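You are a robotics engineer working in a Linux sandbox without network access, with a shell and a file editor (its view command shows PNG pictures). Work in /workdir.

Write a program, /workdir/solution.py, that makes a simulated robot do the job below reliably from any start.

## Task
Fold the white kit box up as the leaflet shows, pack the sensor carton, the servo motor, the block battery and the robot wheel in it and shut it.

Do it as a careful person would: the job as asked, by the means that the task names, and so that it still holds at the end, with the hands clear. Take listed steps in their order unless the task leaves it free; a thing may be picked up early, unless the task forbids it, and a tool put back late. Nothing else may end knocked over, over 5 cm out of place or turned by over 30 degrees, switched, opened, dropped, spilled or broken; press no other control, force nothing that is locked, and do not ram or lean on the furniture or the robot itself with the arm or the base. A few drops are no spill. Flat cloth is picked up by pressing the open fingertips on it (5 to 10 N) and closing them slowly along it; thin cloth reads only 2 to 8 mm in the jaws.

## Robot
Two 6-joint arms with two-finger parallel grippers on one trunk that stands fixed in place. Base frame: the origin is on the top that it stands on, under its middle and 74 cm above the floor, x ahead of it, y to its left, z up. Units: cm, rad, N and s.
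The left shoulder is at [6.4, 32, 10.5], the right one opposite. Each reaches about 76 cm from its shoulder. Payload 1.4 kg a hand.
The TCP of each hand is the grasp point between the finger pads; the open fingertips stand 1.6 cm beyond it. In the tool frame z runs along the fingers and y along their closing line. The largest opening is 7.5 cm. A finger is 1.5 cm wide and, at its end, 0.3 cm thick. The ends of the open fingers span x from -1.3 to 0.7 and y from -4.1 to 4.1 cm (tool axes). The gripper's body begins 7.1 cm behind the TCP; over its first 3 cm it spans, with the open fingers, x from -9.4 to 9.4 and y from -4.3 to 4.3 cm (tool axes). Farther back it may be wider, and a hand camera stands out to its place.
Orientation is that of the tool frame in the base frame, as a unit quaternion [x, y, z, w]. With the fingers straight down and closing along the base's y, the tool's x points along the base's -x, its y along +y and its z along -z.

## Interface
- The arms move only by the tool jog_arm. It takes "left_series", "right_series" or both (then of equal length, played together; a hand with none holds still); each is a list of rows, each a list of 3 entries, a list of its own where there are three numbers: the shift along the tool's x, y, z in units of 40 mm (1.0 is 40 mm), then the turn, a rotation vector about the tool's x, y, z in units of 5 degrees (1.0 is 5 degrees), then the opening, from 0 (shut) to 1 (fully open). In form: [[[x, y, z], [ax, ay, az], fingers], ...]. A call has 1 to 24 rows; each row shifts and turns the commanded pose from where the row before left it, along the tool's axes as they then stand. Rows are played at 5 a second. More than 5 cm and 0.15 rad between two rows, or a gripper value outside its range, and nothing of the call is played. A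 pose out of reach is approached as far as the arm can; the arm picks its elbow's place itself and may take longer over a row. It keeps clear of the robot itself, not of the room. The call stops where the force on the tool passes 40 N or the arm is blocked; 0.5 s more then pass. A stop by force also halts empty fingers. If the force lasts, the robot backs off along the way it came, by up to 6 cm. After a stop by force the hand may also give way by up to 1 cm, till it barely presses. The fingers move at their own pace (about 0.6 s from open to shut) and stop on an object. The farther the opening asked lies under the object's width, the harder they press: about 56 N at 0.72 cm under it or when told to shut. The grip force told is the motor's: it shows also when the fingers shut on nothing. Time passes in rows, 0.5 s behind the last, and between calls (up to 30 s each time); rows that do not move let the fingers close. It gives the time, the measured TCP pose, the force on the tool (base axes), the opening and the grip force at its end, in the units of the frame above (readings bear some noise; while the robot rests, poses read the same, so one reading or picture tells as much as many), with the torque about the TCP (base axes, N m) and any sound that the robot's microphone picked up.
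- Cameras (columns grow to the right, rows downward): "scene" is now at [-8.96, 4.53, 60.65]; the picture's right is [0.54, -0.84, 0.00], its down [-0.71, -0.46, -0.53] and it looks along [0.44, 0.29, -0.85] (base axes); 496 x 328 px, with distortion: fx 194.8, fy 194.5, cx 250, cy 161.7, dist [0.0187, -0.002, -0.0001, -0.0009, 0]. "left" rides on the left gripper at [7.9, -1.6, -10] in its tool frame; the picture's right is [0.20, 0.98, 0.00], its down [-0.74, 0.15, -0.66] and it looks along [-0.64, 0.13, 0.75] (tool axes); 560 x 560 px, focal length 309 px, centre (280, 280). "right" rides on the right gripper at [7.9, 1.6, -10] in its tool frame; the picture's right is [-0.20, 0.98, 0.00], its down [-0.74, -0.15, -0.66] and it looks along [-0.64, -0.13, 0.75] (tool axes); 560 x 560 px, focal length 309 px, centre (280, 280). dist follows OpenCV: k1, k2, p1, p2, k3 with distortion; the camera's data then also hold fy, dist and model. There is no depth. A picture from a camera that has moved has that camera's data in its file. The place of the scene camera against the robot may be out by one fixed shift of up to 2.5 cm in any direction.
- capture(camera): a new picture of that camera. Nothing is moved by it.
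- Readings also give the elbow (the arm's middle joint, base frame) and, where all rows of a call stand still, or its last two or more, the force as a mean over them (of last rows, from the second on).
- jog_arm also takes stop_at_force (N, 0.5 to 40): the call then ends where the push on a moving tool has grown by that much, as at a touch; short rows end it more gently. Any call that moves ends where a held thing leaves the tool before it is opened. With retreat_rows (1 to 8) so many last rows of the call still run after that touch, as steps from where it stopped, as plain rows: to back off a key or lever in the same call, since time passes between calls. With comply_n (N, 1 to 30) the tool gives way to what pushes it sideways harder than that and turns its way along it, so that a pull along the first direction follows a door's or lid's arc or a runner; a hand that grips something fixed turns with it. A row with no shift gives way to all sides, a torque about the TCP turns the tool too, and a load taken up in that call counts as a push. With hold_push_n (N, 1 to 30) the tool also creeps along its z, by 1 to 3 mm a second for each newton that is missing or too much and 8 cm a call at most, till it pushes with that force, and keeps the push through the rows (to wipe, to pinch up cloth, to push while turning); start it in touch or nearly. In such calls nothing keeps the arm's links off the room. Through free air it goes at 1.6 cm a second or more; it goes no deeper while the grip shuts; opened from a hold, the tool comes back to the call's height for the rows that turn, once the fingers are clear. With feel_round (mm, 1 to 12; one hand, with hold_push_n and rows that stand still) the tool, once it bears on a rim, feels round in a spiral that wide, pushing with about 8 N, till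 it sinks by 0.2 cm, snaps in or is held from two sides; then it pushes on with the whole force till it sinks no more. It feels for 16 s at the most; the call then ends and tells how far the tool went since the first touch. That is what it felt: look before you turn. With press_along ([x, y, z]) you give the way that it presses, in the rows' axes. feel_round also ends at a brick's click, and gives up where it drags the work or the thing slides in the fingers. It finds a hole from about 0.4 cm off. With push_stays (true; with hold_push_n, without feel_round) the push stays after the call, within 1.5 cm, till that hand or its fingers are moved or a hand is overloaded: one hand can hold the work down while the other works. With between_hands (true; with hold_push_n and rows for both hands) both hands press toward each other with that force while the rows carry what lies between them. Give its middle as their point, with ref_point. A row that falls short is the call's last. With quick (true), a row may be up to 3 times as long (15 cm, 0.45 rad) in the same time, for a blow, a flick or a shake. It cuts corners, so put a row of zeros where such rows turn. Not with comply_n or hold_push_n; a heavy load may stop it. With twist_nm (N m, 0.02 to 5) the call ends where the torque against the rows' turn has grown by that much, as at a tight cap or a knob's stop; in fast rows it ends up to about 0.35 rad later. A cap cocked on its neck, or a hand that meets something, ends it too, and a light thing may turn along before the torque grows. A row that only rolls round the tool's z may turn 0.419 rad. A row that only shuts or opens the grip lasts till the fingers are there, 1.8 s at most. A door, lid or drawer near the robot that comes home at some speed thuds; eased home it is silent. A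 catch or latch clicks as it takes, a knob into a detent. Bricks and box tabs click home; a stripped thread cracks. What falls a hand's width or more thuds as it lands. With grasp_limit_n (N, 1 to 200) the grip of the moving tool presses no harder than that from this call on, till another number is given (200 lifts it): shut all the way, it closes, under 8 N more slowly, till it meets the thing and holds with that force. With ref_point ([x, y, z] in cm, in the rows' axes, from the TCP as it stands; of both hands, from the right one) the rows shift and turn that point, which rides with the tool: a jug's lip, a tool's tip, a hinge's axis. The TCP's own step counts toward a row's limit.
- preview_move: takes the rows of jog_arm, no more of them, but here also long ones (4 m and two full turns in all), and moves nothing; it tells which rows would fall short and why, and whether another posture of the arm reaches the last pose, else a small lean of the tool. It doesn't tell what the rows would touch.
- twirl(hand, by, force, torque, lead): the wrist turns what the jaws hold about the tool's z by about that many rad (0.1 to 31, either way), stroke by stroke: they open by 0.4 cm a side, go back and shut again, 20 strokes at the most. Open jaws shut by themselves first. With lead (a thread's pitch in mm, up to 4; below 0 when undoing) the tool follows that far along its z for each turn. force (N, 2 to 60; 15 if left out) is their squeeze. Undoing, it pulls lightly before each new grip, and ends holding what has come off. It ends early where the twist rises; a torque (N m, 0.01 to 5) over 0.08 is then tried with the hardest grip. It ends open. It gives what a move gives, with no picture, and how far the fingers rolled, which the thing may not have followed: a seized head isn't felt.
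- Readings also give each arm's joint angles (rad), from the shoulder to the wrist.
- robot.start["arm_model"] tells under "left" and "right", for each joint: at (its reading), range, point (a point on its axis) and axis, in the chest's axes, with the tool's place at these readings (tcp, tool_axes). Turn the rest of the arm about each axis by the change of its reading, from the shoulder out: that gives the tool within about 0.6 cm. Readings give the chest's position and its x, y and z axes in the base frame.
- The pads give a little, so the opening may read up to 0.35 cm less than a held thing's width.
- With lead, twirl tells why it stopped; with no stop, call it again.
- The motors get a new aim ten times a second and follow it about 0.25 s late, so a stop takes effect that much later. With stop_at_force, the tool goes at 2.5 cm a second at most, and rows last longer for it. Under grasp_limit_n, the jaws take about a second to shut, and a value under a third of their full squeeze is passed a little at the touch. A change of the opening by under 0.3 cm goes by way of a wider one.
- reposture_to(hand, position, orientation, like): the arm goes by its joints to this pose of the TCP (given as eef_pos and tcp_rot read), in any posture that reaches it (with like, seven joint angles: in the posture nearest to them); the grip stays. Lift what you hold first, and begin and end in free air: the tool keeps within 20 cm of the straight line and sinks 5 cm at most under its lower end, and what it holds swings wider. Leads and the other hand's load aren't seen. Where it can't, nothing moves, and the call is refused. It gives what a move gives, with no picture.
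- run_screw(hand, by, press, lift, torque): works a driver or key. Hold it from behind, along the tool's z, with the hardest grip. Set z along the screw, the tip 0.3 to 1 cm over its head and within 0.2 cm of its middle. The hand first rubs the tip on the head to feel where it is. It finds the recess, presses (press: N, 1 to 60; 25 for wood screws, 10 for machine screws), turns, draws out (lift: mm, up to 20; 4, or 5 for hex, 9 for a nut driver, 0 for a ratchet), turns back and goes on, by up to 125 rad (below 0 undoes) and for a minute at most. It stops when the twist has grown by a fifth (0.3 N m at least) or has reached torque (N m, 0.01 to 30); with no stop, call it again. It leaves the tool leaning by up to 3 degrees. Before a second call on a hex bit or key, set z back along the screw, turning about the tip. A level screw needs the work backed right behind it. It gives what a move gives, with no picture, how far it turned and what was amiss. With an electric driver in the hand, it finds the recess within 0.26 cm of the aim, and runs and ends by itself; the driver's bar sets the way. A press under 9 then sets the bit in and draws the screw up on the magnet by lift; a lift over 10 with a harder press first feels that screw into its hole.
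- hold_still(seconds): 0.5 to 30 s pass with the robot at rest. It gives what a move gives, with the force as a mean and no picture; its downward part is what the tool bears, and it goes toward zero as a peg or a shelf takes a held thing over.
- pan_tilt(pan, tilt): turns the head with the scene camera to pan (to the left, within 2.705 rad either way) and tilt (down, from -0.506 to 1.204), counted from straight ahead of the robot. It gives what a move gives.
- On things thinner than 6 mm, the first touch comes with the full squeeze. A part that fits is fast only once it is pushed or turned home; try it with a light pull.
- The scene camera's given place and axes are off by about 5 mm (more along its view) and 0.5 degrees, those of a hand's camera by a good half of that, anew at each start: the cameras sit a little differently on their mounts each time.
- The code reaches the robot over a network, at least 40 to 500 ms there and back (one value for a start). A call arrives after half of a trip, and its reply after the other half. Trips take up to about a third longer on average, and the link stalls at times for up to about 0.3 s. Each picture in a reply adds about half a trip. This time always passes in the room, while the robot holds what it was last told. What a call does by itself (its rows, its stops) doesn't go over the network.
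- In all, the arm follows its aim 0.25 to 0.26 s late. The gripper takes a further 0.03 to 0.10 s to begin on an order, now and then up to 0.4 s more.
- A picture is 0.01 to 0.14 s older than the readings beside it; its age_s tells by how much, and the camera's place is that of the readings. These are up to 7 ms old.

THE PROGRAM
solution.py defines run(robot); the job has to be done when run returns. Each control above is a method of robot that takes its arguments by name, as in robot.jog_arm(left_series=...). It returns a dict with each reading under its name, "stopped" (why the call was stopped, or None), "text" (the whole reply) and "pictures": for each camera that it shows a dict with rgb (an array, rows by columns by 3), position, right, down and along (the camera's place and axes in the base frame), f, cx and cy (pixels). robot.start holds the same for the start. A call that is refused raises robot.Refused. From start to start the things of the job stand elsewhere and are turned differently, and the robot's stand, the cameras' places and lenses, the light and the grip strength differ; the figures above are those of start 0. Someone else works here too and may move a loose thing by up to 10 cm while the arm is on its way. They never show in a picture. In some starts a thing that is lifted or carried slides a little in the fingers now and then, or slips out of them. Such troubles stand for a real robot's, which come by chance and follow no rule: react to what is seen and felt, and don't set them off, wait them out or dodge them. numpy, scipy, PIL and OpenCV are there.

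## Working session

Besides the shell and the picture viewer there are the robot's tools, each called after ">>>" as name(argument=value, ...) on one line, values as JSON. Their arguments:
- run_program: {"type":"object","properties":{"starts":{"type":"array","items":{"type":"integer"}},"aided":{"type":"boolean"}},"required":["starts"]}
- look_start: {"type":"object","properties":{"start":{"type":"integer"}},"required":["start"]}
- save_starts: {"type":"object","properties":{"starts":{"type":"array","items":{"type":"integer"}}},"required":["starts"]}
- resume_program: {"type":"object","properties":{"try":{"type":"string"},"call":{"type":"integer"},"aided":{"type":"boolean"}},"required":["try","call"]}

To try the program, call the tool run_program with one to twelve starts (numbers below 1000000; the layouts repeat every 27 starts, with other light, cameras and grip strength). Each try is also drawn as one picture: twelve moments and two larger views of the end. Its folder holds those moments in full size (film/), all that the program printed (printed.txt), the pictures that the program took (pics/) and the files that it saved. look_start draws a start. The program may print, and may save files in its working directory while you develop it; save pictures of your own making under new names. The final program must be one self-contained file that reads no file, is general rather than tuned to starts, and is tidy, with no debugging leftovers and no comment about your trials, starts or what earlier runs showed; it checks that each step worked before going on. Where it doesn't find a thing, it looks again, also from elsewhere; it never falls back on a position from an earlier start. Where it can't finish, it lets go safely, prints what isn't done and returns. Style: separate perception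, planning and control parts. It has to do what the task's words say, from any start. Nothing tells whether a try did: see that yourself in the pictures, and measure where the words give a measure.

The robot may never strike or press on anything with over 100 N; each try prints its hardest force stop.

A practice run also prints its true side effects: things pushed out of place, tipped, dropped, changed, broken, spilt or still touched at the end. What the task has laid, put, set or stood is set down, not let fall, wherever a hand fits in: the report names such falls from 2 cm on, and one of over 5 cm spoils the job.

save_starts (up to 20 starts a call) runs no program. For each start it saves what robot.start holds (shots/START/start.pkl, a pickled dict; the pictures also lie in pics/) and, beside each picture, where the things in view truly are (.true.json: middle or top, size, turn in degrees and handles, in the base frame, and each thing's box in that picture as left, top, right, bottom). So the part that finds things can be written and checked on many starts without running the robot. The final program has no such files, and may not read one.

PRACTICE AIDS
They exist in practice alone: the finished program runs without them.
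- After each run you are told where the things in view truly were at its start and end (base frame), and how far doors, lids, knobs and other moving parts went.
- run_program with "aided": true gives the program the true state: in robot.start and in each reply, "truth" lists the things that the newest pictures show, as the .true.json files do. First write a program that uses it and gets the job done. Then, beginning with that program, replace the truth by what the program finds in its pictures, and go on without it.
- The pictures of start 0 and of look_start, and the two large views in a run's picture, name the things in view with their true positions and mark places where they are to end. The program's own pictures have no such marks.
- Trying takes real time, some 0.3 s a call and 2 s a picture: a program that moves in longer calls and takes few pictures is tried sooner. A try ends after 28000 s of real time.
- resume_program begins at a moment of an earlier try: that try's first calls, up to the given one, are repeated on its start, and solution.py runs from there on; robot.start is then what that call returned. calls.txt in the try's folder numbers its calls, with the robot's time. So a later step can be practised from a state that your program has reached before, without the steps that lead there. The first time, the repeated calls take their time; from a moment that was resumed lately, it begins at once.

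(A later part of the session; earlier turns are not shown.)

View /workdir/runs/055_start184/film/07_588s.png

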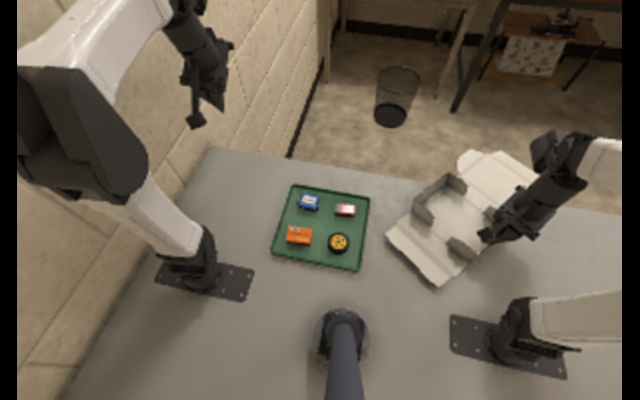

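```bash
cd /workdir; cat src/c_shapes.py
```

```text
# ------------------------------------------------------------------------------------------------------
# The hands' paths for each fold, in the box frame. A path is a list of legs, each a list of stops: the
# first leg leads from a hover to just short of the card, the last one away from it.
# ------------------------------------------------------------------------------------------------------

CREASE = 1.7  # N cm that each cm of a crease resists with, once it is bent by ELASTIC degrees
ELASTIC = 14


def hanging(blades, lean=(0, 0, 0)):
    """Tool axes with the fingers down and their blades toward `blades`; the wrist then leans by `lean` degrees."""
    return from_rotvec(np.radians(skew(Z) @ lean)) @ frame(-Z, skew(Z) @ blades)


def leans(along, across, out):
    """Leans of the wrist along the direction `out` and across it."""
    return [a * out + b * np.cross(Z, out) for a in along for b in across]


def flank(axes, direction, opening, finger):
    """The line along a finger, or along both shut fingers, that leads in this direction.

    Gives its end at the tip, in the tool frame, and its slope toward the tip, in the box frame.
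    """
    points = []
    for z, back, thick in FINGER_SECTIONS[:2]:
        half = np.array([(FINGER_FRONT - back) / 2, thick / (1 + abs(finger)), 0])
        rim = half * (direction @ axes)
        middle = np.array([FINGER_FRONT - half[0], finger * (opening + thick) / 2, z])
        points.append(middle + half * rim / np.hypot(np.linalg.norm(rim), 0.1 * half[0]))
    slope = points[0] - points[1]
    return points[0], axes @ slope / slope[2]


def push_on(name, angles, rim, inward, bite, axes, force=0.0, gap=0.0, opening=0.0, finger=0):
    """A finger on the outside of a panel, `bite` past the place `rim` on its edge (as the blank lies flat)."""
    R, t = placement(name, angles)
    outside = -R[:, 2]
    point, slope = flank(axes, -outside, opening, finger)
    off_face = max(slope @ outside, 0)
    away = unit(outside - slope * off_face / (slope @ slope))
    depth = slope if off_face > 0 else R @ inward + R @ np.cross(inward, Z) * (slope @ R @ np.cross(inward, Z))
    place = R @ [*rim, 0] + t + bite * depth + gap * away
    place[2] = max(place[2], np.clip(0.36 * (R @ [*rim, 0] + t)[2], 0.25, 0.6))
    return Stop(place, axes, opening, point, -force * away)


def tip_on(name, angles, spot, axes, force=0.0, gap=0.0, opening=0.0, finger=0):
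    """A fingertip on the outside of a panel, at this spot (as the blank lies flat)."""
    R, t = placement(name, angles)
    return Stop(R @ [*spot, -gap] + t, axes, opening, flank(axes, R[:, 2], opening, finger)[0], force * R[:, 2])


def pinch_on(name, angles, spot, axes, opening=0.0):
    """The fingertips on both faces of a panel, at this spot (as the blank lies flat)."""
    R, t = placement(name, angles)
    return Stop(R @ [*spot, CARD / 2] + t, axes, opening)


def from_above(stop, height):
    return stop.but(place=stop.place * [1, 1, 0] + max(height, stop.place[2] + 1.5) * Z, force=np.zeros(3))


CORNERS = ('corner', 1), ('corner', -1)
HOLD_SPOTS = {'bottom': ((-4, 0, 2, 4), (-5, 0, 5)), 'front wall': ((9,), (-4, 0, 4)), 'back wall': ((-9,), (-4, 0, 4)),
              'lid': ((-13.5, -17.5, -21), (-4.5, 0, 4.5))}


@functools.cache
def hold_options(name):
    """Where a hand can press the box down by this panel: places, tool axes, points of the tool, and costs.

    The fingertips press on a flat panel or on a corner of the latched front, the sloping backs of the fingers on the loose wall top.
    """
    if name in CORNERS:
        spots, point = [(HALF_LENGTH - 0.3, name[1] * v, WALL + CARD) for v in (5.8, 6.8)], fingertip(0, 0)
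        axes = [hanging(level(yaw), lean) for lean in [a * X + b * name[1] * Y for a in (0, 12, 24) for b in (8, 16, 25, 35, 43)] for yaw in range(0, 360, 30)]
        costs = [0.4 * abs(a[0, 1]) + abs(a[0, 2]) for a in axes]
    elif name == 'wall top':
        spots = [(HALF_LENGTH - 0.55, v, WALL + 0.5) for v in (-6.2, -5, -3.5, 3.5, 5, 6.2)]
        ways = [(level(yaw + half), sway, lean - 6 * (not half)) for half in (0, 180) for yaw in (-60, -45, -25, 0, 25, 45, 60)
                for sway in (-42, -22, 0, 22, 42) for lean in (45, 34)]
        point = np.array([-0.5, 0, TIP_Z]) - np.outer([1.05 / abs(way[0]) for way, *_ in ways], [0.73, 0, 0.68])
        axes = [turn(way, np.radians(sway)) @ hanging(way, lean * way) for way, sway, lean in ways]
        costs = [abs(sway) / 70 + 1 - abs(way[0]) + (lean < 35) / 5 for way, sway, lean in ways]
    else:
        spots, point = list(itertools.product(*HOLD_SPOTS[name], [CARD])), fingertip(0, 0)
        tilts = [0 * X] + [size * level(way) for size in (15, 30, 42) for way in range(0, 360, 30)]
        axes = [hanging(level(yaw), lean) for lean in tilts for yaw in range(0, 360, 45)]
        costs = [0.8 * (1 + a[2, 2]) for a in axes]
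    return np.repeat(spots, len(axes), 0), np.tile(axes, (len(spots), 1, 1)), np.resize(point, (len(spots) * len(axes), 3)), np.tile(costs, len(spots))


def hovers(places):
    """The shifts from places where the box is held down to the stops before them, the farthest first."""
    outward = np.sign(places[..., 1:2]) * Y
    if places[..., 2].max() < 1:
        return [0 * outward + 5.7 * Z, 0 * outward + 0.7 * Z]
    return [4 * outward + 3.2 * Z, 0 * outward + 3.2 * Z, 0 * outward + Z]


def way_into(hold):
    """The stops from a hover to a hold."""
    light = hold.but(force=np.zeros(3))
    return [light.shifted(by) for by in hovers(hold.place)] + [light, hold]


class Task:
    """One piece of work on the box: the options for the working hand, each with a cost, and the path of each.

    `outcome` has the angles that hinges are expected to be left at, with their spreads, and `undone` those that
    they spring to if the work fails. With `holder_moves`, the other hand comes or goes while this one is at its last stop.
    The box is best held down at `near`, and best placed with `middle` between the arms and `facing` away from the robot.
    """

    hold_on, hold_force, options, backed, least_worth, touching, hands = (), -20 * Z, (), (), -0.6, BLADE_BALLS, HANDS
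    hold_clears, slack, dwell, sequel, partner, retry_cost, crosswise = tuple(PANELS), 0.0, 0, None, (), 0.1, False
    undone, holder_moves, fetching = {}, False, {}

    def __init__(self, angles, name):
        self.name, self.outcome, self.sequels = name, {}, {}
        self.hinges = next((group for group in HINGE_GROUPS if name in group), ())
        self.angles = self.still = dict(angles)
        self.states, self.near, self.facing = [self.angles], np.zeros(3), np.zeros(3)

    def legs(self, *option):
        raise NotImplementedError

    def box_motion(self, path):
        """How the box is shifted and turned at the stops of a path."""
        return 0 * X, np.eye(3)

    def follow_up(self, kind, *arguments):
        """The task of this kind that goes on from here without a break."""
        if arguments not in self.sequels:
            self.sequels[arguments] = kind(self.angles, *arguments)
        return self.sequels[arguments]

    @property
    def middle(self):
        return self.near

    @property
    def after(self):
        return {**self.angles, **{name: angle for name, (angle, _) in self.outcome.items()}}

    def sweep(self):
        """The corners of the card that it raises."""
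        moved = [list(PANELS)[i] for hinge in self.hinges for i in CARRIED[hinge]]
        corners = np.vstack([np.zeros(3)] + [panel.outline @ R[:, :2].T + t for panel, R, t, *_ in raised_panels(self.states + [self.after], moved)])
        return corners[corners[:, 2] > 2]

    def paths(self):
        return [(cost, option, [stop for leg in self.legs(*option) for stop in leg[:-1:3] + leg[-1:]]) for cost, option in self.options]


# Panels with a free edge: a place on the crease, the way out from it, and how far the edge lies.
LEAVES = {'inner wall': ((11.7, 0), X, 4.7), 'flap': ((-23.63, 0), -X, 3.85)}
LEAVES.update({('side', s): ((0, 8.15 * s), s * Y, 4.69) for s in (1, -1)})
LEAVES.update({('wing', s): ((-18.9, 7.72 * s), s * Y, 3.82) for s in (1, -1)})


def free_to_bend(angles, name):
    """Whether no later fold stands in the way of bending a panel far over."""
    return all(angles[ear, name[1]] < 40 for ear in ('front ear', 'back ear')) if name in WALLS else angles['back wall'] + angles['lid'] < 9


class EdgeLift(Task):
    """One finger pins the card short of a crease while the other lifts the edge beyond it by friction.

    The squeeze that lifts is bounded by the friction of the pinning finger, which therefore presses hard.
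    """

    FIRST_PRESS, PUSH, SPAN = 18, 5, 6.9
    EFFORTS = (25, 20, 0.012), (27, 22, 0.03), (26, 17, 0.012), (28, 25, 0.03)  # press, squeeze and dip of the outer finger, try after try
    press, squeeze, dip = EFFORTS[0]
    touching, least_worth, retry_cost = 0, 0, 0.3

    @staticmethod
    def due(angles, name, tries):
        if name == 'inner wall':
            return sum(angles[hinge] for hinge in FRONT_PARTS) < 11 and max(angles[ear] for ear in FRONT_EARS) < 40
        return angles[name] < 11 and free_to_bend(angles, name)

    def __init__(self, angles, name):
        super().__init__(angles, name)
        crease, self.out, self.length = LEAVES[name]
        self.hinges = ('wall top', name) if name == 'inner wall' else (name,)
        self.start, self.end = max(sum(angles[hinge] for hinge in self.hinges), 0), 43 if name in WALLS else 53
        self.outcome = {hinge: (0.4 * self.end / len(self.hinges), 9) for hinge in self.hinges}
        self.inset = self.SPAN - self.length
        self.anchor = self.near = np.array([*crease, CARD]) - self.inset * self.out
        pressed = FRONT_PARTS if name == 'inner wall' else (name,) if name in WALLS else ('back wall', 'lid', name)
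        self.backed, self.still = [self.anchor + self.SPAN * self.out], {**angles, **dict.fromkeys(pressed, 0)}
        free = 3.5 if name in WALLS or name == 'flap' else 1.6
        self.options = [(abs(sway) / 12 + abs(along) / 30, (finger, sway, along))
                        for finger in (1, -1) for sway in (0, -5, 5, -10, 10) for along in (0, -free, free)]

    def edge(self, angle):
        a = np.radians(angle)
        return np.array([self.inset + self.length * np.cos(a), self.length * np.sin(a)]) + CARD / 2 * np.array([np.sin(a), -1 - np.cos(a)])

    def legs(self, finger, sway, along):
        def stop(tilt, opening, press=0.0, share=0.0, shut=False):
            axes = turn(self.out, np.radians(sway)) @ frame(self.out * np.sin(tilt) - Z * np.cos(tilt), self.out * finger)
            between_tips = finger * opening * share * Y
            return Stop(self.anchor + along * np.cross(Z, self.out) + axes @ between_tips, axes, spans[-1] - 1.2 if shut else min(opening, FULL_OPENING),
                        fingertip(-finger, opening) + between_tips, -press * Z - self.PUSH * shut * self.out)

        flat = np.arctan2(-CARD, self.edge(self.start)[0])
        bite = self.edge(self.start) @ [-np.sin(flat), np.cos(flat)]
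        edges = [self.edge(angle) for angle in np.arange(self.start, self.end + 1, 3)]
        tilts = [np.arctan2(e[1], e[0]) - np.arcsin(bite / np.linalg.norm(e)) for e in edges]
        spans = [e @ [np.cos(tilt), np.sin(tilt)] for e, tilt in zip(edges, tilts)]
        ready, seated, free = stop(flat, FULL_OPENING), flat - self.dip, stop(tilts[-1], FULL_OPENING)
        pinned = stop(seated, FULL_OPENING, self.FIRST_PRESS, 0.15)
        gripping = [stop(seated, spans[0], press, 0.15, True) for press in np.linspace(self.FIRST_PRESS, self.press, 3)]
        braced = [pinned.but(force=pinned.force - push * self.out) for push in np.arange(1, self.PUSH + 0.1, 0.8)]
        return [[ready.shifted(6 * Z), ready.shifted(0.6 * Z)], through([ready.shifted(0.6 * Z), ready, pinned]) + braced, gripping[:1], gripping[1:],
                [stop(tilt, span, self.press, 0, True) for tilt, span in zip(tilts[1:], spans[1:])],
                [stop(tilts[-1], spans[-1] + more, press) for more, press in ((0.3, 20), (0.7, 15), (1.1, 9), (1.1, 4))] +
                [free.shifted(0.3 * Z), free.shifted(4 * Z)]]


class Overbend(Task):
    """Takes a panel that is off the table far past upright, so that it springs back to about upright.

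    The flap is only brought upright: it has to keep its spring.
    """

    @staticmethod
    def due(angles, name, tries):
        least = 70 if name in WALLS else (34 if name == 'flap' else 90) - 2 * max(tries - 2, 0)
        return angles[name] < least and free_to_bend(angles, name)

    def __init__(self, angles, name):
        super().__init__(angles, name)
        self.end, self.rest, self.dwell = (139, 83, 22) if name in WALLS else (86, 44, 0) if name == 'flap' else (178, 99, 6)
        self.hold_on = ('bottom' if name in WALLS else 'lid',)
        self.outcome = {name: (self.rest, 12), **{ear: (angles[ear], 5) for ear in FRONT_EARS + BACK_EARS if PANELS[ear].parent == name}}
        crease, self.out, self.length = LEAVES[name]
        self.width = np.ptp(PANELS[name].outline @ np.cross(self.out, Z)[:2])
        self.near, self.rim = np.array([*crease, 0]), crease + self.length * self.out[:2]
        self.states = [{**angles, name: angle} for angle in np.linspace(angles[name], self.end, 5)]
        scoop = np.interp(angles[name], (12, 45), (28, 15))
        self.options = [(abs(out - scoop) / 40 + max(37 - out - angles[name], 0) / 12 + abs(across) / 80 + (blades % 180 > 0) / 10, (blades, out, across))
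                        for blades in range(0, 181, 45) for out in (8, 18, 28) for across in (-30, -22, -12, 0, 12, 22, 30)]

    @staticmethod
    def growth(stop):
        """An edge that lies low needs the finger's friction to help it up."""
        return stop.force + 0.6 * np.linalg.norm(stop.force) * (stop.place[2] < 1.2) * Z

    def legs(self, blades, out, across):
        def at(angle, **how):
            beside, lean = np.cross(self.out, Z), np.interp(angle, (50, 130), (out, min(out, 15)))
            axes = hanging(turn(Z, np.radians(blades)) @ beside, lean * self.out + across * beside)
            return push_on(self.name, {**self.angles, self.name: angle}, self.rim, -self.out, 1.25, axes, **how)

        start, torque = self.angles[self.name], CREASE * self.width
        levers = (15, 70, 100), (0.6 * self.length, self.length, self.length - 0.9)
        arc = [at(a, force=torque * min(1, 0.25 + (a - start) / max(start, ELASTIC + 0.6 * start)) / np.interp(a, *levers))
               for a in np.linspace(start, self.end, int((self.end - start) / 8) + 2)]
        back = [at(a, force=torque * share / self.length) for a, share in np.linspace((self.end, 0.7), (min(self.rest + 2, 85), 0), 6)[1:]]
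        touch, clear = at(start), at(min(self.rest - 3, 70), gap=0.8).shifted(2 * (self.rest < 60) * self.out)
        ready = touch.shifted(2.2 * self.out)
< truncated lines 271-412 >
...ng @ [-np.sin(lean), -s * np.cos(lean), 0], -s * wing[:, 2])
            lift = placement('lid', angles)[0][:, 2] * min(len(stops), 2.5)
            stops.append(pinch_on(('wing', s), {**angles, **bend}, (-18.5, 9.2 * s), axes).but(force=lift))
        ready, rest = stops[0].but(opening=3.0), stops[4].but(force=np.zeros(3))
        free = rest.but(opening=3.0)
        return [[from_above(ready, 7), ready], stops[:1] * 2, stops, stops[-2:4:-1] + [rest, free, free, free.backed(5)]]


class LidSwing(Task):
    """A finger behind the lid brings the back wall upright and swings the lid on, till both have turned by `end`.

    It pushes upward as much as it can: a level push would bend the lid's crease before that of the back wall.
    """

    hold_on, dwell, crosswise = ('bottom',), 6, True
    options = [(abs(v) / 10 + abs(across) / 60 + abs(out - 42) / 50 + (blades % 180 > 0) / 5, (blades, v, out, across))
               for blades in range(0, 181, 45) for v in (-4, 0, 4) for out in (30, 42) for across in (-35, -18, 0, 18, 35)]

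    @staticmethod
    def due(angles, name, tries):
        return angles['back wall'] < 33 and angles['lid'] < 25

    def __init__(self, angles, name, end=106):
        super().__init__(angles, name)
        self.outcome = {'back wall': (45, 10), 'lid': (3, 8)}
        self.start, self.end, self.near = angles['back wall'] + angles['lid'], end, np.array([-2, 0, 0])
        self.states = [self.swung(total) for total in np.linspace(self.start, end, 16)]
        self.still = {**angles, 'flap': 100} if self.start < 60 else {**angles, 'back wall': 0, 'lid': 0}

    def swung(self, total):
        wall = min(total - self.angles['lid'] - min((total - self.start) / 2, 8), 90)
        return {**self.angles, 'back wall': wall, 'lid': total - wall}

    def at(self, total, option, **how):
        blades, v, out, across = option
        axes = hanging(turn(Z, np.radians(blades)) @ Y, -np.interp(total, (70, 110), (out, 30)) * X + across * Y)
        stop = push_on('lid', self.swung(total), (-23.63, v), X, np.interp(total, (20, 85), (2.2, 5)), axes, **how)
        return stop.shifted((v - stop.place[1]) * Y)

    def arc(self, start, end, option, **how):
        return [self.at(total, option, **how) for total in np.linspace(start, end, int(abs(end - start) / 4) + 2)]

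    def approach(self, option):
        ready = self.at(self.start, option, gap=1.3)
        clear = ready.backed(np.interp(self.start, (50, 90), (4, 1)))
        return [from_above(clear, 7), clear, ready]

    def legs(self, *option):
        clear = self.at(45, option, gap=1.5)
        return [self.approach(option), self.arc(self.start, self.end, option, force=2),
                self.arc(self.end, 45, option)[1::2] + [clear, clear.backed(5)]]


def over_lid(blades, across, back):
    """Tool axes with the blades along the lid's hinge, and the wrist leaning along it and backward by so many degrees."""
    return turn(Y, -np.radians(back)) @ hanging(blades * Y, -across * blades * Y)


class LidShut(LidSwing):
    """The leading finger of the open hand swings the lid on, till the hand that holds a corner down has to make way.

    A lid that has been shut before is pushed next to its hinge till the back wall stands, or its wings would land on the ears.
    """

    hold_on, hold_force, hold_clears, dwell = CORNERS, -22 * Z - 4 * X, LID_PARTS, 4
    undone, holder_moves = {name: (angle, 12) for name, angle in SPRUNG_LID.items()}, True
    options = [(abs(v) / 8 + abs(across) / 60 + abs(out - 42) / 50, (blades, v, across, out))
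               for blades in (1, -1) for v in (-3, 0, 3) for across in (-18, 0, 18, 33) for out in (30, 42)]

    @staticmethod
    def due(angles, name, tries):
        return angles['back wall'] + angles['lid'] < 171

    def __init__(self, angles, name):
        super().__init__(angles, name, max(angles['back wall'] + angles['lid'], 180 - Tucking.AJAR))
        self.outcome, self.sprung = {'back wall': (87, 3), 'lid': (92, 6), 'flap': (88, 4)}, angles['lid'] > 25
        self.states += [{**state, 'flap': 0} for state in self.states[8:]]
        self.still = {**angles, 'back wall': 0, 'lid': 0}

    def sequel(self, hand, option):
        return self.follow_up(LidPress, hand, *option[:3])

    def at(self, total, option, **how):
        blades, v, across, out = option
        axes = over_lid(blades, across, np.interp(total, (70, 110, 135, 154), (out, 30, 30, 38)))
        bite = np.interp(total, *(((144, 154), (11, 7.1)) if self.sprung else ((20, 85, 105, 150), (2.2, 5, 5, 7.1))))
        opening = np.interp(total, (110, 140), (4.5 if self.sprung else FULL_OPENING, FULL_OPENING))
        stop = push_on('lid', self.swung(total), (-23.63, v), X, bite, axes, opening=opening, finger=int(np.sign(axes[0, 1])), **how)
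        force = stop.force * np.interp(total, (90, 120, 154), (1, 1.5, 2)) + np.linalg.norm(stop.force) * (bite > 9) * X
        return stop.but(force=force).shifted((v - stop.place[1]) * Y)

    def legs(self, *option):
        arc = self.arc(self.start, self.end, option, force=2.2)
        return [self.approach(option), arc[:1] + through(arc, 1.2)]


class Tucking(Task):
    """What both hands go by while the flap is tucked in. The flap holds the lid shut by its spring, so it is bent no farther than it has to be."""

    AJAR, LOWERED, FOLDED, ENTERED = 26, 20, 24, 12  # the lid's tilt, step by step
    TUCKED, SQUEEZE, PUSH = 104, 8.5, 17  # the flap's angle as it enters, the force that takes it there, and that on the lid
    TRIES = (0, 0), (0.3, 0.3), (-0.2, 0.5), (0.6, 0.7)  # how much higher the hands keep, and how much farther they push the flap

    def __init__(self, angles, hand, v):
        super().__init__(angles, 'lid')
        self.hands, self.v, self.flap = (hand,), v, np.clip(angles['flap'], 35, 60)
        self.still = self.ajar(self.LOWERED, self.flap)

    def ajar(self, tilt, flap=90):
        return {**self.angles, 'back wall': 89, 'lid': 91 - tilt, 'flap': flap}

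    def course(self):
        """The states of the box, each with the squeeze between the hands and the push on the lid.

        First the flap is folded in, then it goes down, and then the squeeze ends.
        """
        folded, entered = (self.FOLDED, self.TUCKED, self.SQUEEZE, 7), (self.ENTERED, self.TUCKED, self.SQUEEZE, self.PUSH)
        legs = ([*np.linspace((self.LOWERED, self.flap, 0.5, 4), folded, 14), folded], np.linspace(folded, entered, 12),
                np.linspace(entered, (*entered[:2], 1, self.PUSH - 1), 10))
        return [[(self.ajar(tilt, flap), *forces) for tilt, flap, *forces in leg] for leg in legs]


class LidPress(Tucking):
    """The hand straddles the lid's hinge: one finger keeps the lid down, the other keeps the back wall from springing back."""

    SPAN, BACKED_AT = 5.9, (-6.85, 3.5)
    options = [(0, ())]

    def __init__(self, angles, hand, blades, v, across):
        super().__init__(angles, hand, v)
        self.way = blades, across

    def sequel(self, hand, option):
        tuck = self.follow_up(FlapTuck, OTHER[hand], self.v)
        _, _, folding, entering, *_ = self.legs()
        tuck.partner = folding[::6] + entering[4::5]
        return tuck

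    def legs(self):
        def at(angles, squeeze=0.0, down=0.0, opening=self.SPAN):
            lean = 105 - angles['lid']
            axes, (along, up, _) = over_lid(*self.way, lean), self.SPAN * level(lean)
            return Stop((self.BACKED_AT[0] + along, self.v, self.BACKED_AT[1]), axes, opening,
                        fingertip(np.sign(axes[0, 1]), opening) - up * axes[2], squeeze * X - down * Z)

        ajar, entered, shut = self.ajar(self.AJAR), self.ajar(self.ENTERED), self.ajar(0)
        free = at(self.ajar(8), opening=FULL_OPENING).shifted(-0.4 * X)
        return [[at(ajar, 4, 3.5, opening) for opening in np.linspace(FULL_OPENING, self.SPAN, 4)] + [at(ajar, squeeze, 3.5) for squeeze in (4, 4, 0.5)],
                between(at(ajar, 0.5, 3.5), at(self.still, 0.5, 3.5), 1, 0.03), *([at(*step) for step in leg] for leg in self.course),
                between(at(entered, 2, 11), at(shut, 2, 7), 0.2, 0.03),
                between(at(shut, 2, 5), at(shut), 0.2) + [free, free, free.shifted(3 * Z - 9 * X)]]


class FlapTuck(Tucking):
    """The flat of the shut fingers folds the flap in by its edge, and guides it down behind the front wall."""

    HEIGHTS = 5.6, 6.0, 5.6  # of the fingertips: under the flap's edge, clear of the front wall, and on top of it
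    options = [(abs(across - 10) / 80, (blades, across)) for blades in (1, -1) for across in (-5, 5, 15, 30)]

    def legs(self, blades, across):
        def at(height, angles, squeeze=0.0, down=0.0):
            R, t = placement('flap', angles)
            edge = R @ [-27.48, 0, 0] + t
            return Stop((edge[0] + 0.3, self.v, height), over_lid(blades, across, -5.5), 0.0, force=(-squeeze, 0, 0.2 * squeeze * (down > 9)))

        under, clear, on_top = self.HEIGHTS
        folding, entering, easing = ([at(height, *step) for height, step in zip(np.linspace(*heights, len(leg)), leg)]
                                     for heights, leg in zip(((under, clear), (clear, on_top), (on_top, on_top)), self.course))
        ready = at(under, self.still).shifted(1.6 * X)
        hover = from_above(ready.shifted(X), 9.5)
        return [[hover, ready], folding, entering, easing, [easing[-1].shifted(3 * X + Z), hover]]


class Slide(Task):
    """Takes a wall between the fingers and slides the box through these poses, given in its own present frame."""

    def __init__(self, angles, poses, walls=(*WALLS, 'front wall')):
        super().__init__(angles, 'box')
        self.poses, self.still = poses, {name: angles[name] for name in LID_PARTS if angles['back wall'] > 9}
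        walls = [name for name in walls if angles[name] > 60]
        self.options = [(abs(lean) / 40 + 1.2 * (name == 'front wall'), (name, blades, lean))
                        for name in walls for blades in (1, -1) for lean in (-30, -15, 0, 15, 30)]

    def box_motion(self, path):
        spins = np.array([stop.axes @ path[0].axes.T for stop in path])
        return ([stop.place for stop in path] - spins @ path[0].place)[:, None] * [1, 1, 0], spins

    def legs(self, name, blades, lean):
        along, middle = (Y, (HALF_LENGTH - 0.35) * X) if name == 'front wall' else (X, name[1] * (HALF_WIDTH + 0.1) * Y)
        grip = Stop(middle + 2.4 * Z - blades * along, hanging(blades * along, lean * along), 0.0)
        lift = -0.1 if name == 'front wall' else 0.2  # a pull on the front wall would draw its tabs
        way = [grip.seen_from(np.array([u, v, lift]), turn(Z, yaw)) for u, v, yaw in self.poses]
        ready, down = grip.but(opening=4.0), way[-1].shifted(-max(lift, 0) * Z)
        free = down.but(opening=3.5)
        return [[from_above(ready, 7), ready], [grip, grip], through([grip] + way, 1.5, 0.08) + [down], [free, free, from_above(free, 7)]]


class Square(Slide):
    """Sets a side upright by shutting the fingers on it."""

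    @staticmethod
    def due(angles, name, tries):
        return abs(angles[name] - 90) > (13 + 2 * tries if tries else 5) and angles['front wall'] < 65

    def __init__(self, angles, name):
        super().__init__({**angles, name: 90}, np.zeros((1, 3)), [name])
        self.name, self.outcome = name, {name: (87, 4)}


class Part:
    """A part to pack, as last seen: the middle of its underside and its axes, length first, in the base frame."""

    def __init__(self, name, place, yaw):
        self.name, self.place, self.axes = name, np.array(place, float), turn(Z, yaw)
        self.size, self.slot = (np.array(values) for values in PARTS[name])
        self.round = self.size[0] == self.size[1]

    def seen_at(self, place, yaw):
        """The same part at a new place, and by how much it has turned; a half turn makes no difference."""
        before = np.arctan2(self.axes[1, 0], self.axes[0, 0])
        turned = 0 if self.round else (yaw - before + np.pi / 2) % np.pi - np.pi / 2
        return Part(self.name, place, before + turned), abs(turned)

    def packed(self, origin, heading):
        """Whether it lies in the box, clear of where the wings and the flap go."""
        rim = self.place + 2.4 * np.array([level(a) for a in range(0, 360, 30)]) if self.round else self.corners()
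        u, v, _ = ((rim - origin) @ heading).T
        return -6.6 < u.min() and u.max() < 5.2 and abs(v).max() < 7.3

    def across(self, yaw):
        return self.size[0] if yaw % 180 else self.size[1]

    def narrowest(self, yaw):
        """The least that the fingers may span on it: they can miss the servo's thin flange."""
        return self.across(yaw) - 1.45 * (self.name == 'servo motor' and yaw % 180 > 0)

    def grip(self, yaw, lean):
        """The stop that takes it, in its own frame, with the fingers still open."""
        return Stop(0.45 * Z, hanging(level(yaw), lean * level(yaw)), min(self.across(yaw) + 2.4, FULL_OPENING))

    def corners(self):
        return self.place + block(self.size) @ self.axes.T


class Pack(Task):
    """Sets a part down at its place in the box, with its length across the box."""

    HEIGHT, touching, least_worth, slack = 7.6, 0, -0.6, 0.6

    def __init__(self, angles, part, hand, grips):
        super().__init__(angles, part.name)
        self.part, self.hands = part, (hand,)
        turns = range(0, 360, 30) if part.round else (90, 270)
        self.options = [(cost + 0.3 * abs(level(yaw + by)[1]), (yaw, lean, by)) for cost, (yaw, lean), _ in grips for by in turns]
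        self.fetching = {option: balls for _, option, balls in grips}

    def legs(self, yaw, lean, by):
        grip = self.part.grip(yaw, lean)
        free = grip.seen_from(np.array([*self.part.slot, CARD]), turn(Z, np.radians(by))).but(opening=self.part.across(yaw) + 0.7)
        down = free.but(opening=self.part.narrowest(yaw) - 1.4)
        return [[from_above(down, self.HEIGHT), down.shifted(1.2 * Z)], through([down.shifted(1.2 * Z), down, down.but(force=-3 * Z)], 0.4),
                [down, free, free, free, from_above(free, self.HEIGHT)]]


# The folds before packing, stage by stage. The panels of one stage may be taken in any order.
STAGES = ((WALLS, (EdgeLift, Overbend)), (('inner wall',), (EdgeLift,)), (FRONT_EARS + BACK_EARS, (EarFold,)), (WALLS, (Square,)),
          (('front wall',), (FrontRoll,)), (LID_EDGES, (EdgeLift, Overbend)), (('back wall',), (LidLift, LidSwing)))


LAST_STAGE = ('lid',), (LidShut,)


def agenda(angles, stages, first, tries):
    """The tasks that are left of these stages, beginning with the panel `first`."""
    for names, kinds in stages:
        for name, kind in itertools.product(sorted(names, key=lambda name: name != first), kinds):
            if kind.due(angles, name, tries[kinds, name]):
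                task = kind(angles, name)
                angles = task.after
                yield task
```

```bash
cd /workdir; sed -n 330,775p src/e_job.py
```

```text
                wider = FULL_OPENING if self.undone else min(width + 2.5, FULL_OPENING)
                free = now.but(opening=wider if width > 0.15 and hand not in self.arms.carrying else now.opening)
                try:
                    if now.place[2] < 9:
                        self.follow(hand, [now.but(opening=free.opening)] * 3 + between(free, from_above(free, 9)), 200)
                    break
                except Blocked:
                    with contextlib.suppress(Blocked):
                        self.arms.retrace(hand)
        self.estimate.box_may_have_moved(0.6, 0.04)

    def begin(self, task):
        """Picks a hand and an option for a task, sets the other hand, and brings the first one to the card."""
        worth, choice = self.planner.choose(task)
        if choice is None:
            raise Changed('the hands do not reach it')
        hand, option, hold = choice
        self.choice, self.task = (worth, hand, option), task
        self.planner.distrust(task, hand, option, task.retry_cost)
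        if hold is None:
            self.let_go(hand)
            self.park(OTHER[hand])
        else:
            self.hold(OTHER[hand], hold)
        approach, *legs = task.legs(*option)
        self.fly(hand, approach[0])
        self.confirm(hand, task.hinges)
        self.glide(hand, approach)
        self.arms.settle(hand)
        self.note('ready', hand)
        self.undone = task.undone
        return hand, legs

    def expect(self, expected):
        for name, (angle, spread) in expected.items():
            self.estimate.expect(name, angle, spread)

    def end(self, hand, leave, expected):
        self.follow(hand, leave, 200)
        self.undone, self.doubted = {}, []
        self.estimate.box_may_have_moved(0.3, 0.01)
        self.expect(expected)
        self.survey(hand, expected)
        self.note('left', hand)

    def slide(self, way):
        """Slides the box along a way, or along as much of it as one grip allows."""
        for count in np.unique(np.linspace(len(way), 1, 7).astype(int))[::-1]:
            task = Slide(self.angles, way[:count])
            if self.planner.choose(task)[0] > -0.3:
                break
        else:
            self.planner.lenience += 0.35
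            self.shunned += [self.estimate.x[36:] + self.estimate.heading @ pose for pose in way[[0, -1]]]
        hand, (grip, carry, leave) = self.begin(task)
        self.follow(hand, grip, 40)
        self.note('gripped', hand)
        self.follow(hand, carry)
        self.follow(hand, leave, 200)
        self.estimate.x[36:] += self.estimate.heading @ task.poses[-1]
        self.planner.forgive()
        self.estimate.box_may_have_moved(0.6, 0.04)
        self.estimate.expect(self.choice[2][0], 88, 4)
        self.survey(hand)
        self.note('slid', hand)

    def make_room(self, tasks):
        """Slides the box to where the first of these tasks, and as many as can be of the next ones, can be done."""
        if self.planner.merit(tasks[:1]) > 0:
            return
        self.check_tray(self.views_of(self.tray, (0,)))
        moves = Moves(self.estimate, self.room, self.shunned)
        goal = self.planner.goal_for(tasks[:1] if tasks[0].sequel else tasks, moves)
        self.note('goal %s %.1f' % (goal and moves.poses[goal] * [1, 1, 57.3], self.planner.lenience))
        if goal is None:
            return
        for slides in range(6):
            self.slide(moves.way_to(goal))
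            moves = Moves(self.estimate, self.room, self.shunned)
            if moves.apart(moves.now, moves.poses[goal]) < 1.5 + slides:
                return

    # --- folding ---

    def lift_edge(self, task):
        task.press, task.squeeze, task.dip = task.EFFORTS[self.lifts[task.name] % len(task.EFFORTS)]
        self.lifts[task.name] += 1
        hand, (down, touch, firm, lift, leave) = self.begin(task)
        self.follow(hand, down)
        self.follow(hand, touch, 10)
        self.follow(hand, firm)
        self.follow(hand, firm[-1:], task.squeeze)
        self.note('touch', hand)
        self.follow(hand, lift)
        self.note('lifted', hand)
        self.end(hand, leave, task.outcome)

    def bend(self, task):
        """Follows a task's arc, and keeps the card bent for a while so that it springs back less."""
        hand, (arc, leave) = self.begin(task)
        self.follow(hand, arc)
        self.note('bent', hand)
        if task.dwell:
            self.arms.wait(task.dwell)
        self.end(hand, leave, task.outcome)

    def overbend(self, task):
        hand, (closer, arc, leave) = self.begin(task)
        self.follow(hand, closer)
        self.lean_on(hand, self.steer(hand, arc, task.growth), task.dwell)
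        self.note('held', hand)
        self.end(hand, leave, task.outcome)

    def square(self, task):
        hand, (grip, _, leave) = self.begin(task)
        self.follow(hand, grip * 3, 40)
        self.arms.wait(4)
        self.note('gripped', hand)
        self.end(hand, leave, task.outcome)

    def roll_over(self, hand, task, closer, up, across, down):
        self.follow(hand, closer)
        if task.limp:
            self.steer(hand, up)
        self.follow(hand, (up[-1:] if task.limp else up) + across)
        try:
            self.steer(hand, down, task.growth)
        except Blocked:  # the inner wall may give way so suddenly that a finger strikes the table
            if self.sag(hand, down[-1]) < -1.5:
                raise
            self.follow(OTHER[hand], way_into(self.holding[OTHER[hand]])[-2:])
        self.glide(hand, down[-1:])

    def roll_front(self, task):
        hand, (*legs, shut) = self.begin(task)
        (blades, v, _, across), clicks = self.choice[2], self.arms.clicks
        self.roll_over(hand, task, *legs)
        self.note('bent', hand)
        self.follow(hand, shut * 2, 200)
        self.note('shut', hand)
        pinch, choice = shut[0], self.planner.choose(FrontLatch(task.angles, hand, blades, v, across))[1]
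        if choice and self.arms.clicks == clicks and 0.6 < self.arms.width(hand) < 2:
            self.park(OTHER[hand])
            pinch = self.shift_pinch(hand, pinch, FrontLatch.pinch(*choice[1]))
            self.note('pinch %s' % (choice[1],), hand)
            for farther in (0, 0.5, 0.2):
                if self.arms.clicks == clicks and 0.6 < self.arms.width(hand) < 2:
                    self.latch_front(hand, pinch, choice[2].shifted(farther * np.sign(choice[2].axes[0, 2]) * X))
        latched = self.arms.clicks > clicks
        free = pinch.but(opening=3.0 if latched else FULL_OPENING)
        self.end(hand, [free] * 3 + between(free, from_above(free, 8), 2), task.outcome if latched else task.undone)
        if latched and not task.due(self.angles, task.name, 0):
            self.expect({name: (task.outcome[name][0], 0) for name in FRONT_PARTS + FRONT_EARS})

    def shift_pinch(self, hand, pinch, better):
        if not np.allclose(pinch.tcp, better.tcp):
            self.follow(hand, [pinch.but(opening=2.0)] * 2 + between(pinch.but(opening=2.0), better.but(opening=2.0), 0.7) + [better] * 3)
        return better

    def latch_front(self, hand, pinch, press):
        """Presses the wall top down with the other hand; the pinch is eased meanwhile, so that the inner wall can sink."""
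        other, clicks, (hover, over, above, last, _) = OTHER[hand], self.arms.clicks, way_into(press)
        self.estimate.x[36:38] -= self.estimate.heading[:2, 0] * self.lag(hand, pinch)[0]
        self.holding[hand], eased = pinch, pinch.but(opening=self.arms.width(hand) + 0.4)
        self.fly(other, hover)
        self.glide(other, [over, above])
        self.arms.settle(other)
        self.follow(other, [last])
        self.note('top', other)
        for force in (12, 22, 28):
            press = press.but(force=-force * (Z + 0.2 * X))
            with contextlib.suppress(OutOfReach):
                self.follow(other, between(last, press))
            last = press
            if force > 20:
                rocked = pinch.but(axes=turn(Y, -0.2) @ pinch.axes)
                self.follow(hand, [eased] * 3 + [pinch] * 3)
                self.note('eased', hand)
                self.note('press', other)
                if force > 25 and self.arms.clicks < clicks + 2:
                    self.follow(hand, between(pinch, rocked, 1, 0.04) + [rocked.but(opening=eased.opening)] * 2 + [eased] * 2 + [pinch] * 3)
                    self.note('rocked', hand)
        self.holding = {other: press}
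        self.park(other)

    def lift_lid(self, task):
        hand, (grip, lift, leave) = self.begin(task)
        self.follow(hand, grip, 15)
        self.follow(hand, lift)
        self.note('bent', hand)
        self.end(hand, leave, task.outcome)

    def option_for(self, task):
        choice = self.planner.choose(task)[1]
        if choice is None:
            raise Changed('the hands do not reach it')
        return choice[1]

    def shut_lid(self, task):
        """One hand swings the lid down and backs it, the other tucks the flap in; then the first presses the lid home."""
        hand, (arc,) = self.begin(task)
        other, press = OTHER[hand], task.sequel(hand, self.choice[2])
        tuck, (backing, lower, *keeping, home, leave) = press.sequel(hand, ()), press.legs()
        tucking = tuck.legs(*self.option_for(tuck))
        self.follow(hand, arc)
        self.note('bent', hand)
        self.follow(hand, between(arc[-1], backing[0]) + backing)
        self.arms.wait(task.dwell)
        self.note('backing', hand)
        self.expect({name: (press.still[name], 5) for name in task.hinges})
        before = self.lag(hand, backing[-1])
        self.let_go(other)
        self.holding[hand] = backing[-1]
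        self.estimate.x[36:38] += (self.estimate.heading @ (before - self.lag(hand, backing[-1])))[:2]
        self.follow(hand, lower)
        tucked = any(self.tuck_flap(other, tucking, keeping, *variation) for variation in tuck.TRIES)
        del self.holding[hand]
        if not tucked:
            self.expect(task.outcome)
            return self.end(hand, leave[-3:], {**task.undone, 'flap': (55, 12)})
        self.follow(hand, home)
        self.note('home', hand)
        self.lean_on(hand, home[-1], 15)
        self.note('pressed', hand)
        self.end(hand, leave, task.outcome)

    def rise_to(self, hand, stop):
        """Brings a hand that leans on the card to the height of a stop; returns how far above it the hand has to aim for that."""
        rise = 0.0
        for _ in range(3):
            if abs(self.sag(hand, stop)) > 0.12:
                rise += 0.8 * self.sag(hand, stop)
                self.follow(hand, [stop.shifted(rise * Z)] * 2)
        return rise

    def tuck_flap(self, hand, legs, backing, higher, farther):
        """Folds the flap in against the other hand, and takes it down. The lid rises as the flap folds, and drops once it is in."""
        def together(own, others):
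            self.arms.follow({hand: self.on_box(own), other: self.on_box(others)})
            self.note('tuck %.2f %.2f' % (self.sag(other, ajar), self.lag(hand, own[-1])[0]), other)
            self.note('tuck', hand)

        approach, folding, entering, easing, leave = ([stop.shifted(higher * Z - farther * X) for stop in leg] for leg in legs)
        other, ajar = OTHER[hand], backing[0][0].shifted((higher - 0.1) * Z)
        self.follow(other, [ajar] * 2)
        rise = higher - 0.1 + self.rise_to(other, ajar)
        self.note('free', other)
        self.fly(hand, approach[0])
        self.glide(hand, approach)
        self.arms.settle(hand)
        self.note('at flap', hand)
        self.follow(hand, between(approach[-1], folding[0], 0.7))
        before = self.sag(other, ajar)
        together(folding, [stop.shifted(rise * Z) for stop in backing[0]])
        folded = self.sag(other, ajar) < before and -1.1 < self.lag(hand, folding[-1])[0] + farther < 2.5
        if folded:
            together(entering, backing[1])
            together(easing, backing[2])
        together(leave, backing[2][-1:] if folded else [ajar])
        return folded and self.sag(other, ajar) - higher > 1.2

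    def perform(self, task):
        actions = {EdgeLift: self.lift_edge, Overbend: self.overbend, EarFold: self.bend, Square: self.square,
                   FrontRoll: self.roll_front, LidLift: self.lift_lid, LidSwing: self.bend, LidShut: self.shut_lid}
        actions[type(task)](task)

    def attempt(self, action, *arguments):
        """Does an action; where an arm is stopped on the way or things have changed, it frees the hands and looks at the box anew."""
        if self.arms.reading['time'] > self.MOST_TIME:
            raise Failed('it takes too long')
        self.task, self.choice, self.undone = None, (0, 'left', None), {}
        try:
            action(*arguments)
        except (Blocked, Changed) as trouble:
            self.note('BLOCKED ' + str(trouble)[:80])
            doubtful = self.task.outcome if self.task else {}
            if isinstance(trouble, Blocked):
                if self.task:
                    self.planner.distrust(self.task, *self.choice[1:], 0.8)
                self.expect({**{name: (self.angles[name], 12) for name in doubtful}, **self.undone})
                self.withdraw()
            with contextlib.suppress(Blocked):
                self.put_back()
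                self.survey(self.choice[1], doubtful)

    def fold_up(self, stages):
        """Does what is left of these stages, always the earliest first, moving the box where the hands do not reach."""
        moves, last = 0, None
        while due := [(i, name) for i, (names, kinds) in enumerate(stages) for name in names
                      if any(kind.due(self.angles, name, self.tries[kinds, name]) for kind in kinds)]:
            stage, name = due[0]
            plans = [list(itertools.islice(agenda(self.angles, stages[stage:], name, self.tries), 4)) for i, name in due if i == stage]
            tasks = next((plan for plan in plans if self.planner.merit(plan[:1]) > 0), None)
            name, kinds = (tasks or plans[0])[0].name, stages[stage][1]
            self.tries[kinds, name] += bool(tasks)
            moves = 0 if tasks else moves + 1
            if self.tries[kinds, name] > 5 * len(kinds) + 2 or moves > 6:
                raise Failed(f'the {name if isinstance(name, str) else name[0]} ' + ('does not stay folded' if tasks else 'is out of reach'))
            self.note(f'== {type(tasks[0]).__name__ if tasks else "move"} {name}')
            if tasks:
                self.attempt(self.perform, tasks[0])
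                if (kinds, name) != last:
                    self.planner.lenience, self.shunned, last = 0.0, [], (kinds, name)
            else:
                self.attempt(self.make_room, plans[0])

    # --- packing ---

    def pack_all(self):
        """Packs the parts in their order, and looks into the box at the end to see that all lie right."""
        last_seen = dict.fromkeys(PARTS, self.tray)
        for _ in range(20):
            name = next((name for name in PARTS if name not in self.packed), None)
            if name is None and self.check_packed():
                return
            if name is not None:
                if name not in self.parts:
                    unknown = [other for other in PARTS if other not in self.parts and other not in self.packed]
                    self.attempt(self.find_parts, unknown, [last_seen[name]] + [self.estimate.origin] * (last_seen[name] is not self.tray))
                if name in self.parts:
                    last_seen[name] = self.parts[name].place
                    self.note('== pack ' + name)
                    self.attempt(self.pack, name)
        raise Failed('not all parts lie in the box')

    def check_packed(self):
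        """Looks for all parts; those that show elsewhere than well inside the box have to be packed anew."""
        self.parts = {}
        self.attempt(self.find_parts, PARTS, [self.estimate.origin])
        self.parts = {name: part for name, part in self.parts.items() if not part.packed(self.estimate.origin, self.estimate.heading)}
        self.packed = set(PARTS) - set(self.parts)
        return not self.parts

    def pack(self, name):
        """Takes a part up and sets it down in the box, or first moves the box to where that can be done."""
        part = self.parts[name]
        if part.packed(self.estimate.origin, self.estimate.heading) and np.linalg.norm(self.on_table(part.slot) - part.place) < 1.2:
            return self.packed.add(self.parts.pop(name).name)
        others = [other for other in self.parts.values() if other is not part]
        tasks = [Pack(self.angles, part, hand, self.planner.grips(hand, part, others)) for hand in HANDS]
        (worth, choice), task = max(((self.planner.choose(task), task) for task in tasks), key=lambda pair: (pair[0][0], len(pair[1].options)))
        if not task.options:
            raise Failed(f'the {name} is out of reach')
        if choice is None:
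            return self.make_room([task])
        hand, option = choice[:2]
        self.choice, self.task = (worth, hand, option), task
        self.planner.distrust(task, hand, option, 0.3)
        self.let_go(hand)
        self.park(OTHER[hand])
        if self.take(hand, part, option):
            self.set_down(hand, task, option)
            self.packed.add(name)

    def on_table(self, spot):
        return self.estimate.origin + self.estimate.heading @ [*spot, CARD]

    def take(self, hand, part, option):
        """Takes a part up, unless a last look shows that it lies otherwise than planned."""
        self.fly(hand, from_above(self.at_part(part, option), 9))
        view = self.hand_view(hand)
        del self.parts[part.name]
        if found := self.see_part(view, part.name):
            moved, (part, turned) = np.linalg.norm(found[0] - part.place), part.seen_at(*found)
            if moved > 2.5 or turned > 0.25:
                self.parts[part.name] = part
                return False
        else:
            near = spot_part([view], part.name, self.room.table_edges)
            self.tries[part.name] += 1
            if self.tries[part.name] < 2 or near is None or np.linalg.norm(near - part.place) > 2:
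                return False
        grip = self.at_part(part, option)
        self.glide(hand, [from_above(grip, 5), grip.shifted(2.2 * Z)])
        self.arms.settle(hand)
        self.glide(hand, [grip], 0.7)
        self.note('ready', hand)
        shut = grip.but(opening=part.narrowest(option[0]) - 1.4)
        self.follow(hand, [shut] * 3, 25)
        self.note('taken', hand)
        if not part.narrowest(option[0]) - 0.85 < self.arms.width(hand) < part.across(option[0]) + 0.45:
            raise Blocked(f'the {part.name} is not between the fingers')
        self.arms.carrying[hand] = part, option
        self.glide(hand, [from_above(shut, Pack.HEIGHT)])
        return True

    def set_down(self, hand, task, option):
        (approach, down, leave), width = task.legs(*option), self.arms.width(hand)
        self.fly(hand, approach[0])
        self.confirm(hand)
        self.glide(hand, approach)
        self.arms.settle(hand)
        if self.arms.width(hand) < width - 0.7:
            self.arms.carrying.clear()
            raise Blocked(f'the {task.name} has slipped out')
        self.follow(hand, down)
        self.note('down', hand)
        self.arms.carrying.clear()
        self.follow(hand, leave[:-1] + between(*leave[-2:], 1.5), 200)

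    def put_back(self):
        """Sets what a hand still carries down where it was taken."""
        for hand, (part, option) in list(self.arms.carrying.items()):
            free = self.at_part(part, option)
            shut = free.but(opening=self.arms.opening[hand])
            self.fly(hand, from_above(shut, Pack.HEIGHT))
            self.glide(hand, [shut.shifted(Z), shut], 1)
            self.arms.carrying.clear()
            self.follow(hand, [free] * 3 + between(free, from_above(free, 9), 1.5), 200)

    def at_part(self, part, option):
        heading = self.estimate.heading
        return part.grip(*option[:2]).seen_from((part.place - self.estimate.origin) @ heading, heading.T @ part.axes)

    # --- the whole job ---

    def shut(self):
        """Shuts the lid, and sees that it stays shut with the hands clear."""
        while True:
            self.fold_up([LAST_STAGE])
            self.park_both()
            self.arms.wait(10)
            self.estimate.expect('lid', self.angles['lid'], 6)
            self.survey(self.choice[1], ['lid'])
            if not LidShut.due(self.angles, 'lid', 0):
                return

    def prepare(self):
        self.scan_room()
        self.park_both()
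        for hand in sorted(HANDS, key=lambda hand: -SIDE[hand] * self.estimate.origin[1]):
            self.calibrate(hand)

    def carry_out(self):
        steps = [('find the things', self.prepare), ('fold the box up', lambda: self.fold_up(STAGES)),
                 ('pack the parts', self.pack_all), ('shut the lid', self.shut)]
        try:
            while steps:
                steps[0][1]()
                del steps[0]
        except (Failed, Blocked) as trouble:
            print(f'Not done: {", ".join(name for name, _ in steps)} ({trouble}).')
            self.withdraw()
        for clear in (self.put_back, self.park_both):
            with contextlib.suppress(Blocked):
                clear()
```

```bash
cd /workdir; tools/o.sh 055 175 900 1040 | cut -c1-200 | head -40; grep -n "PARTS = " -A6 src/a_geometry.py; ls runs/055_start175/pics | tail -60 | tr '\n' ' '; grep -n "capture" runs/055_start175/calls.txt | awk '$2>1000' | head -30
```

```text
ready t902 [1.5 r S+ -1 0] 
slid t914 [-9.5 -3 12.6] F[0 -0 1.] box [25.4, -10.2] 28.0 t0 est [26.7 -9.6 299.6]
== LidSwing back wall t914 
ready t930 [1.9 l 0 0 30 0] hold [2 -5.] lean 15 FL=52 box [25.4, -10.2] 28.0
bent t936 [-5 0.2 11.7] F[2 -0 -2.] BW=90 LID=14 FL=50 be-=90 be+=90 box [25.5, -10.2] 28.0
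left t948 [-10.3 1.4 12.9] F[-1 -1 1.] BW=45 LID=1 be+=88 box [25.5, -10.2] 28.0
see sensor carton [18.5 46.28] -3 0.97 t958 box [25.5, -10.2] 28.0
see servo motor [19.57 55.08] 168 0.96 t958 
see block battery [28.47 54.19] 174 0.83 t958 
see robot wheel [27.15 45.37] 126 0.94 t958 
== pack sensor carton t958 
see sensor carton [18.77 46.57] -3 0.97 t962 
ready t968 [0.3 l 90 -15 270] 
taken t970 [-53 20.5 0.6] F[0 0 -1.] w5.28 
down t983 [1.7 -3.3 0.4] F[-0 -0 -4.] w5.28 box [25.5, -10.2] 28.0
== pack servo motor t986 S-=89 box [25.1, -10.4] 28.0
see servo motor [19.7 55.01] 167 0.95 t993 
ready t998 [0.7 l 0 0 90] 
taken t1001 [-59.9 25.6 0.6] F[0 0 -2.] w4.02 
down t1016 [-3.2 -3.2 0.2] F[-0 -1 -3.] w4.02 be-=87 box [25.1, -10.4] 28.0
== pack block battery t1018 BW=43 be-=85 box [24.8, -10.0] 28.0
see block battery [28.62 54.32] 540 0.85 t1023 
ready t1029 [0.8 l 270 -15 90] 
taken t1031 [-54.9 33 0.7] F[-0 0 -2.] w4.55 
208:FRONT_PARTS = 'front wall', 'wall top', 'inner wall'
209-FRONT_EARS, BACK_EARS = ((('front ear', 1), ('front ear', -1)), (('back ear', 1), ('back ear', -1)))
210-LID_EDGES = ('wing', 1), ('wing', -1), 'flap'
211:LID_PARTS = 'back wall', 'lid', *LID_EDGES
212-
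213-# The parts to pack: their length, width and height, and their place in the box. The wheel is round.
214:PARTS = {'sensor carton': ((5.4, 3.6, 1.8), (2.0, -3.2)), 'servo motor': ((5.4, 4.1, 2.0), (-2.8, -3.2)),
215-         'block battery': ((4.6, 2.6, 1.7), (2.3, 3.2)), 'robot wheel': ((4.8, 4.8, 1.8), (-2.5, 3.2))}
216-
217-
218-@functools.lru_cache(maxsize=4096)
219-def bent(name, angle):
220-    panel = PANELS[name]
742_right.json 742_right.png 751_right.json 751_right.png 753_right.json 753_right.png 754_right.json 754_right.png 756_right.json 756_right.png 766_right.json 766_right.png 769_left.json 769_left.png 770_left.json 770_left.png 773_right.json 773_right.png 782_right.json 782_right.png 785_left.json 785_left.png 786_left.json 786_left.png 789_right.json 789_right.png 798_right.json 798_right.png 801_left.json 801_left.png 802_left.json 802_left.png 805_right.json 805_right.png 815_right.json 815_right.png 818_left.json 818_left.png 819_left.json 819_left.png 822_right.json 822_right.png 834_right.json 834_right.png 837_right.json 837_right.png 838_right.json 838_right.png 840_right.json 840_right.png 849_right.json 849_right.png 853_right.json 853_right.png 854_right.json 854_right.png 856_right.json 856_right.png 865_right.json 865_right.png 547:547 1009.2 s capture
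555:555 1023.0 s capture
564:564 1038.4 s capture
573:573 1054.3 s capture
583:583 1074.2 s capture
592:592 1090.2 s capture
593:593 1090.8 s capture
595:595 1092.8 s capture
597:597 1098.0 s capture
605:605 1110.2 s capture
607:607 1115.3 s capture
609:609 1117.3 s capture
612:612 1122.6 s capture
613:613 1123.2 s capture
616:616 1128.5 s capture
625:625 1142.0 s capture
627:627 1145.2 s capture
628:628 1146.5 s capture
630:630 1149.7 s capture
639:639 1163.7 s capture
641:641 1167.8 s capture
642:642 1168.4 s capture
644:644 1172.4 s capture
653:653 1186.9 s capture
655:655 1190.2 s capture
656:656 1190.7 s capture
658:658 1193.7 s capture
667:667 1210.6 s capture
669:669 1214.3 s capture
670:670 1214.7 s capture
```

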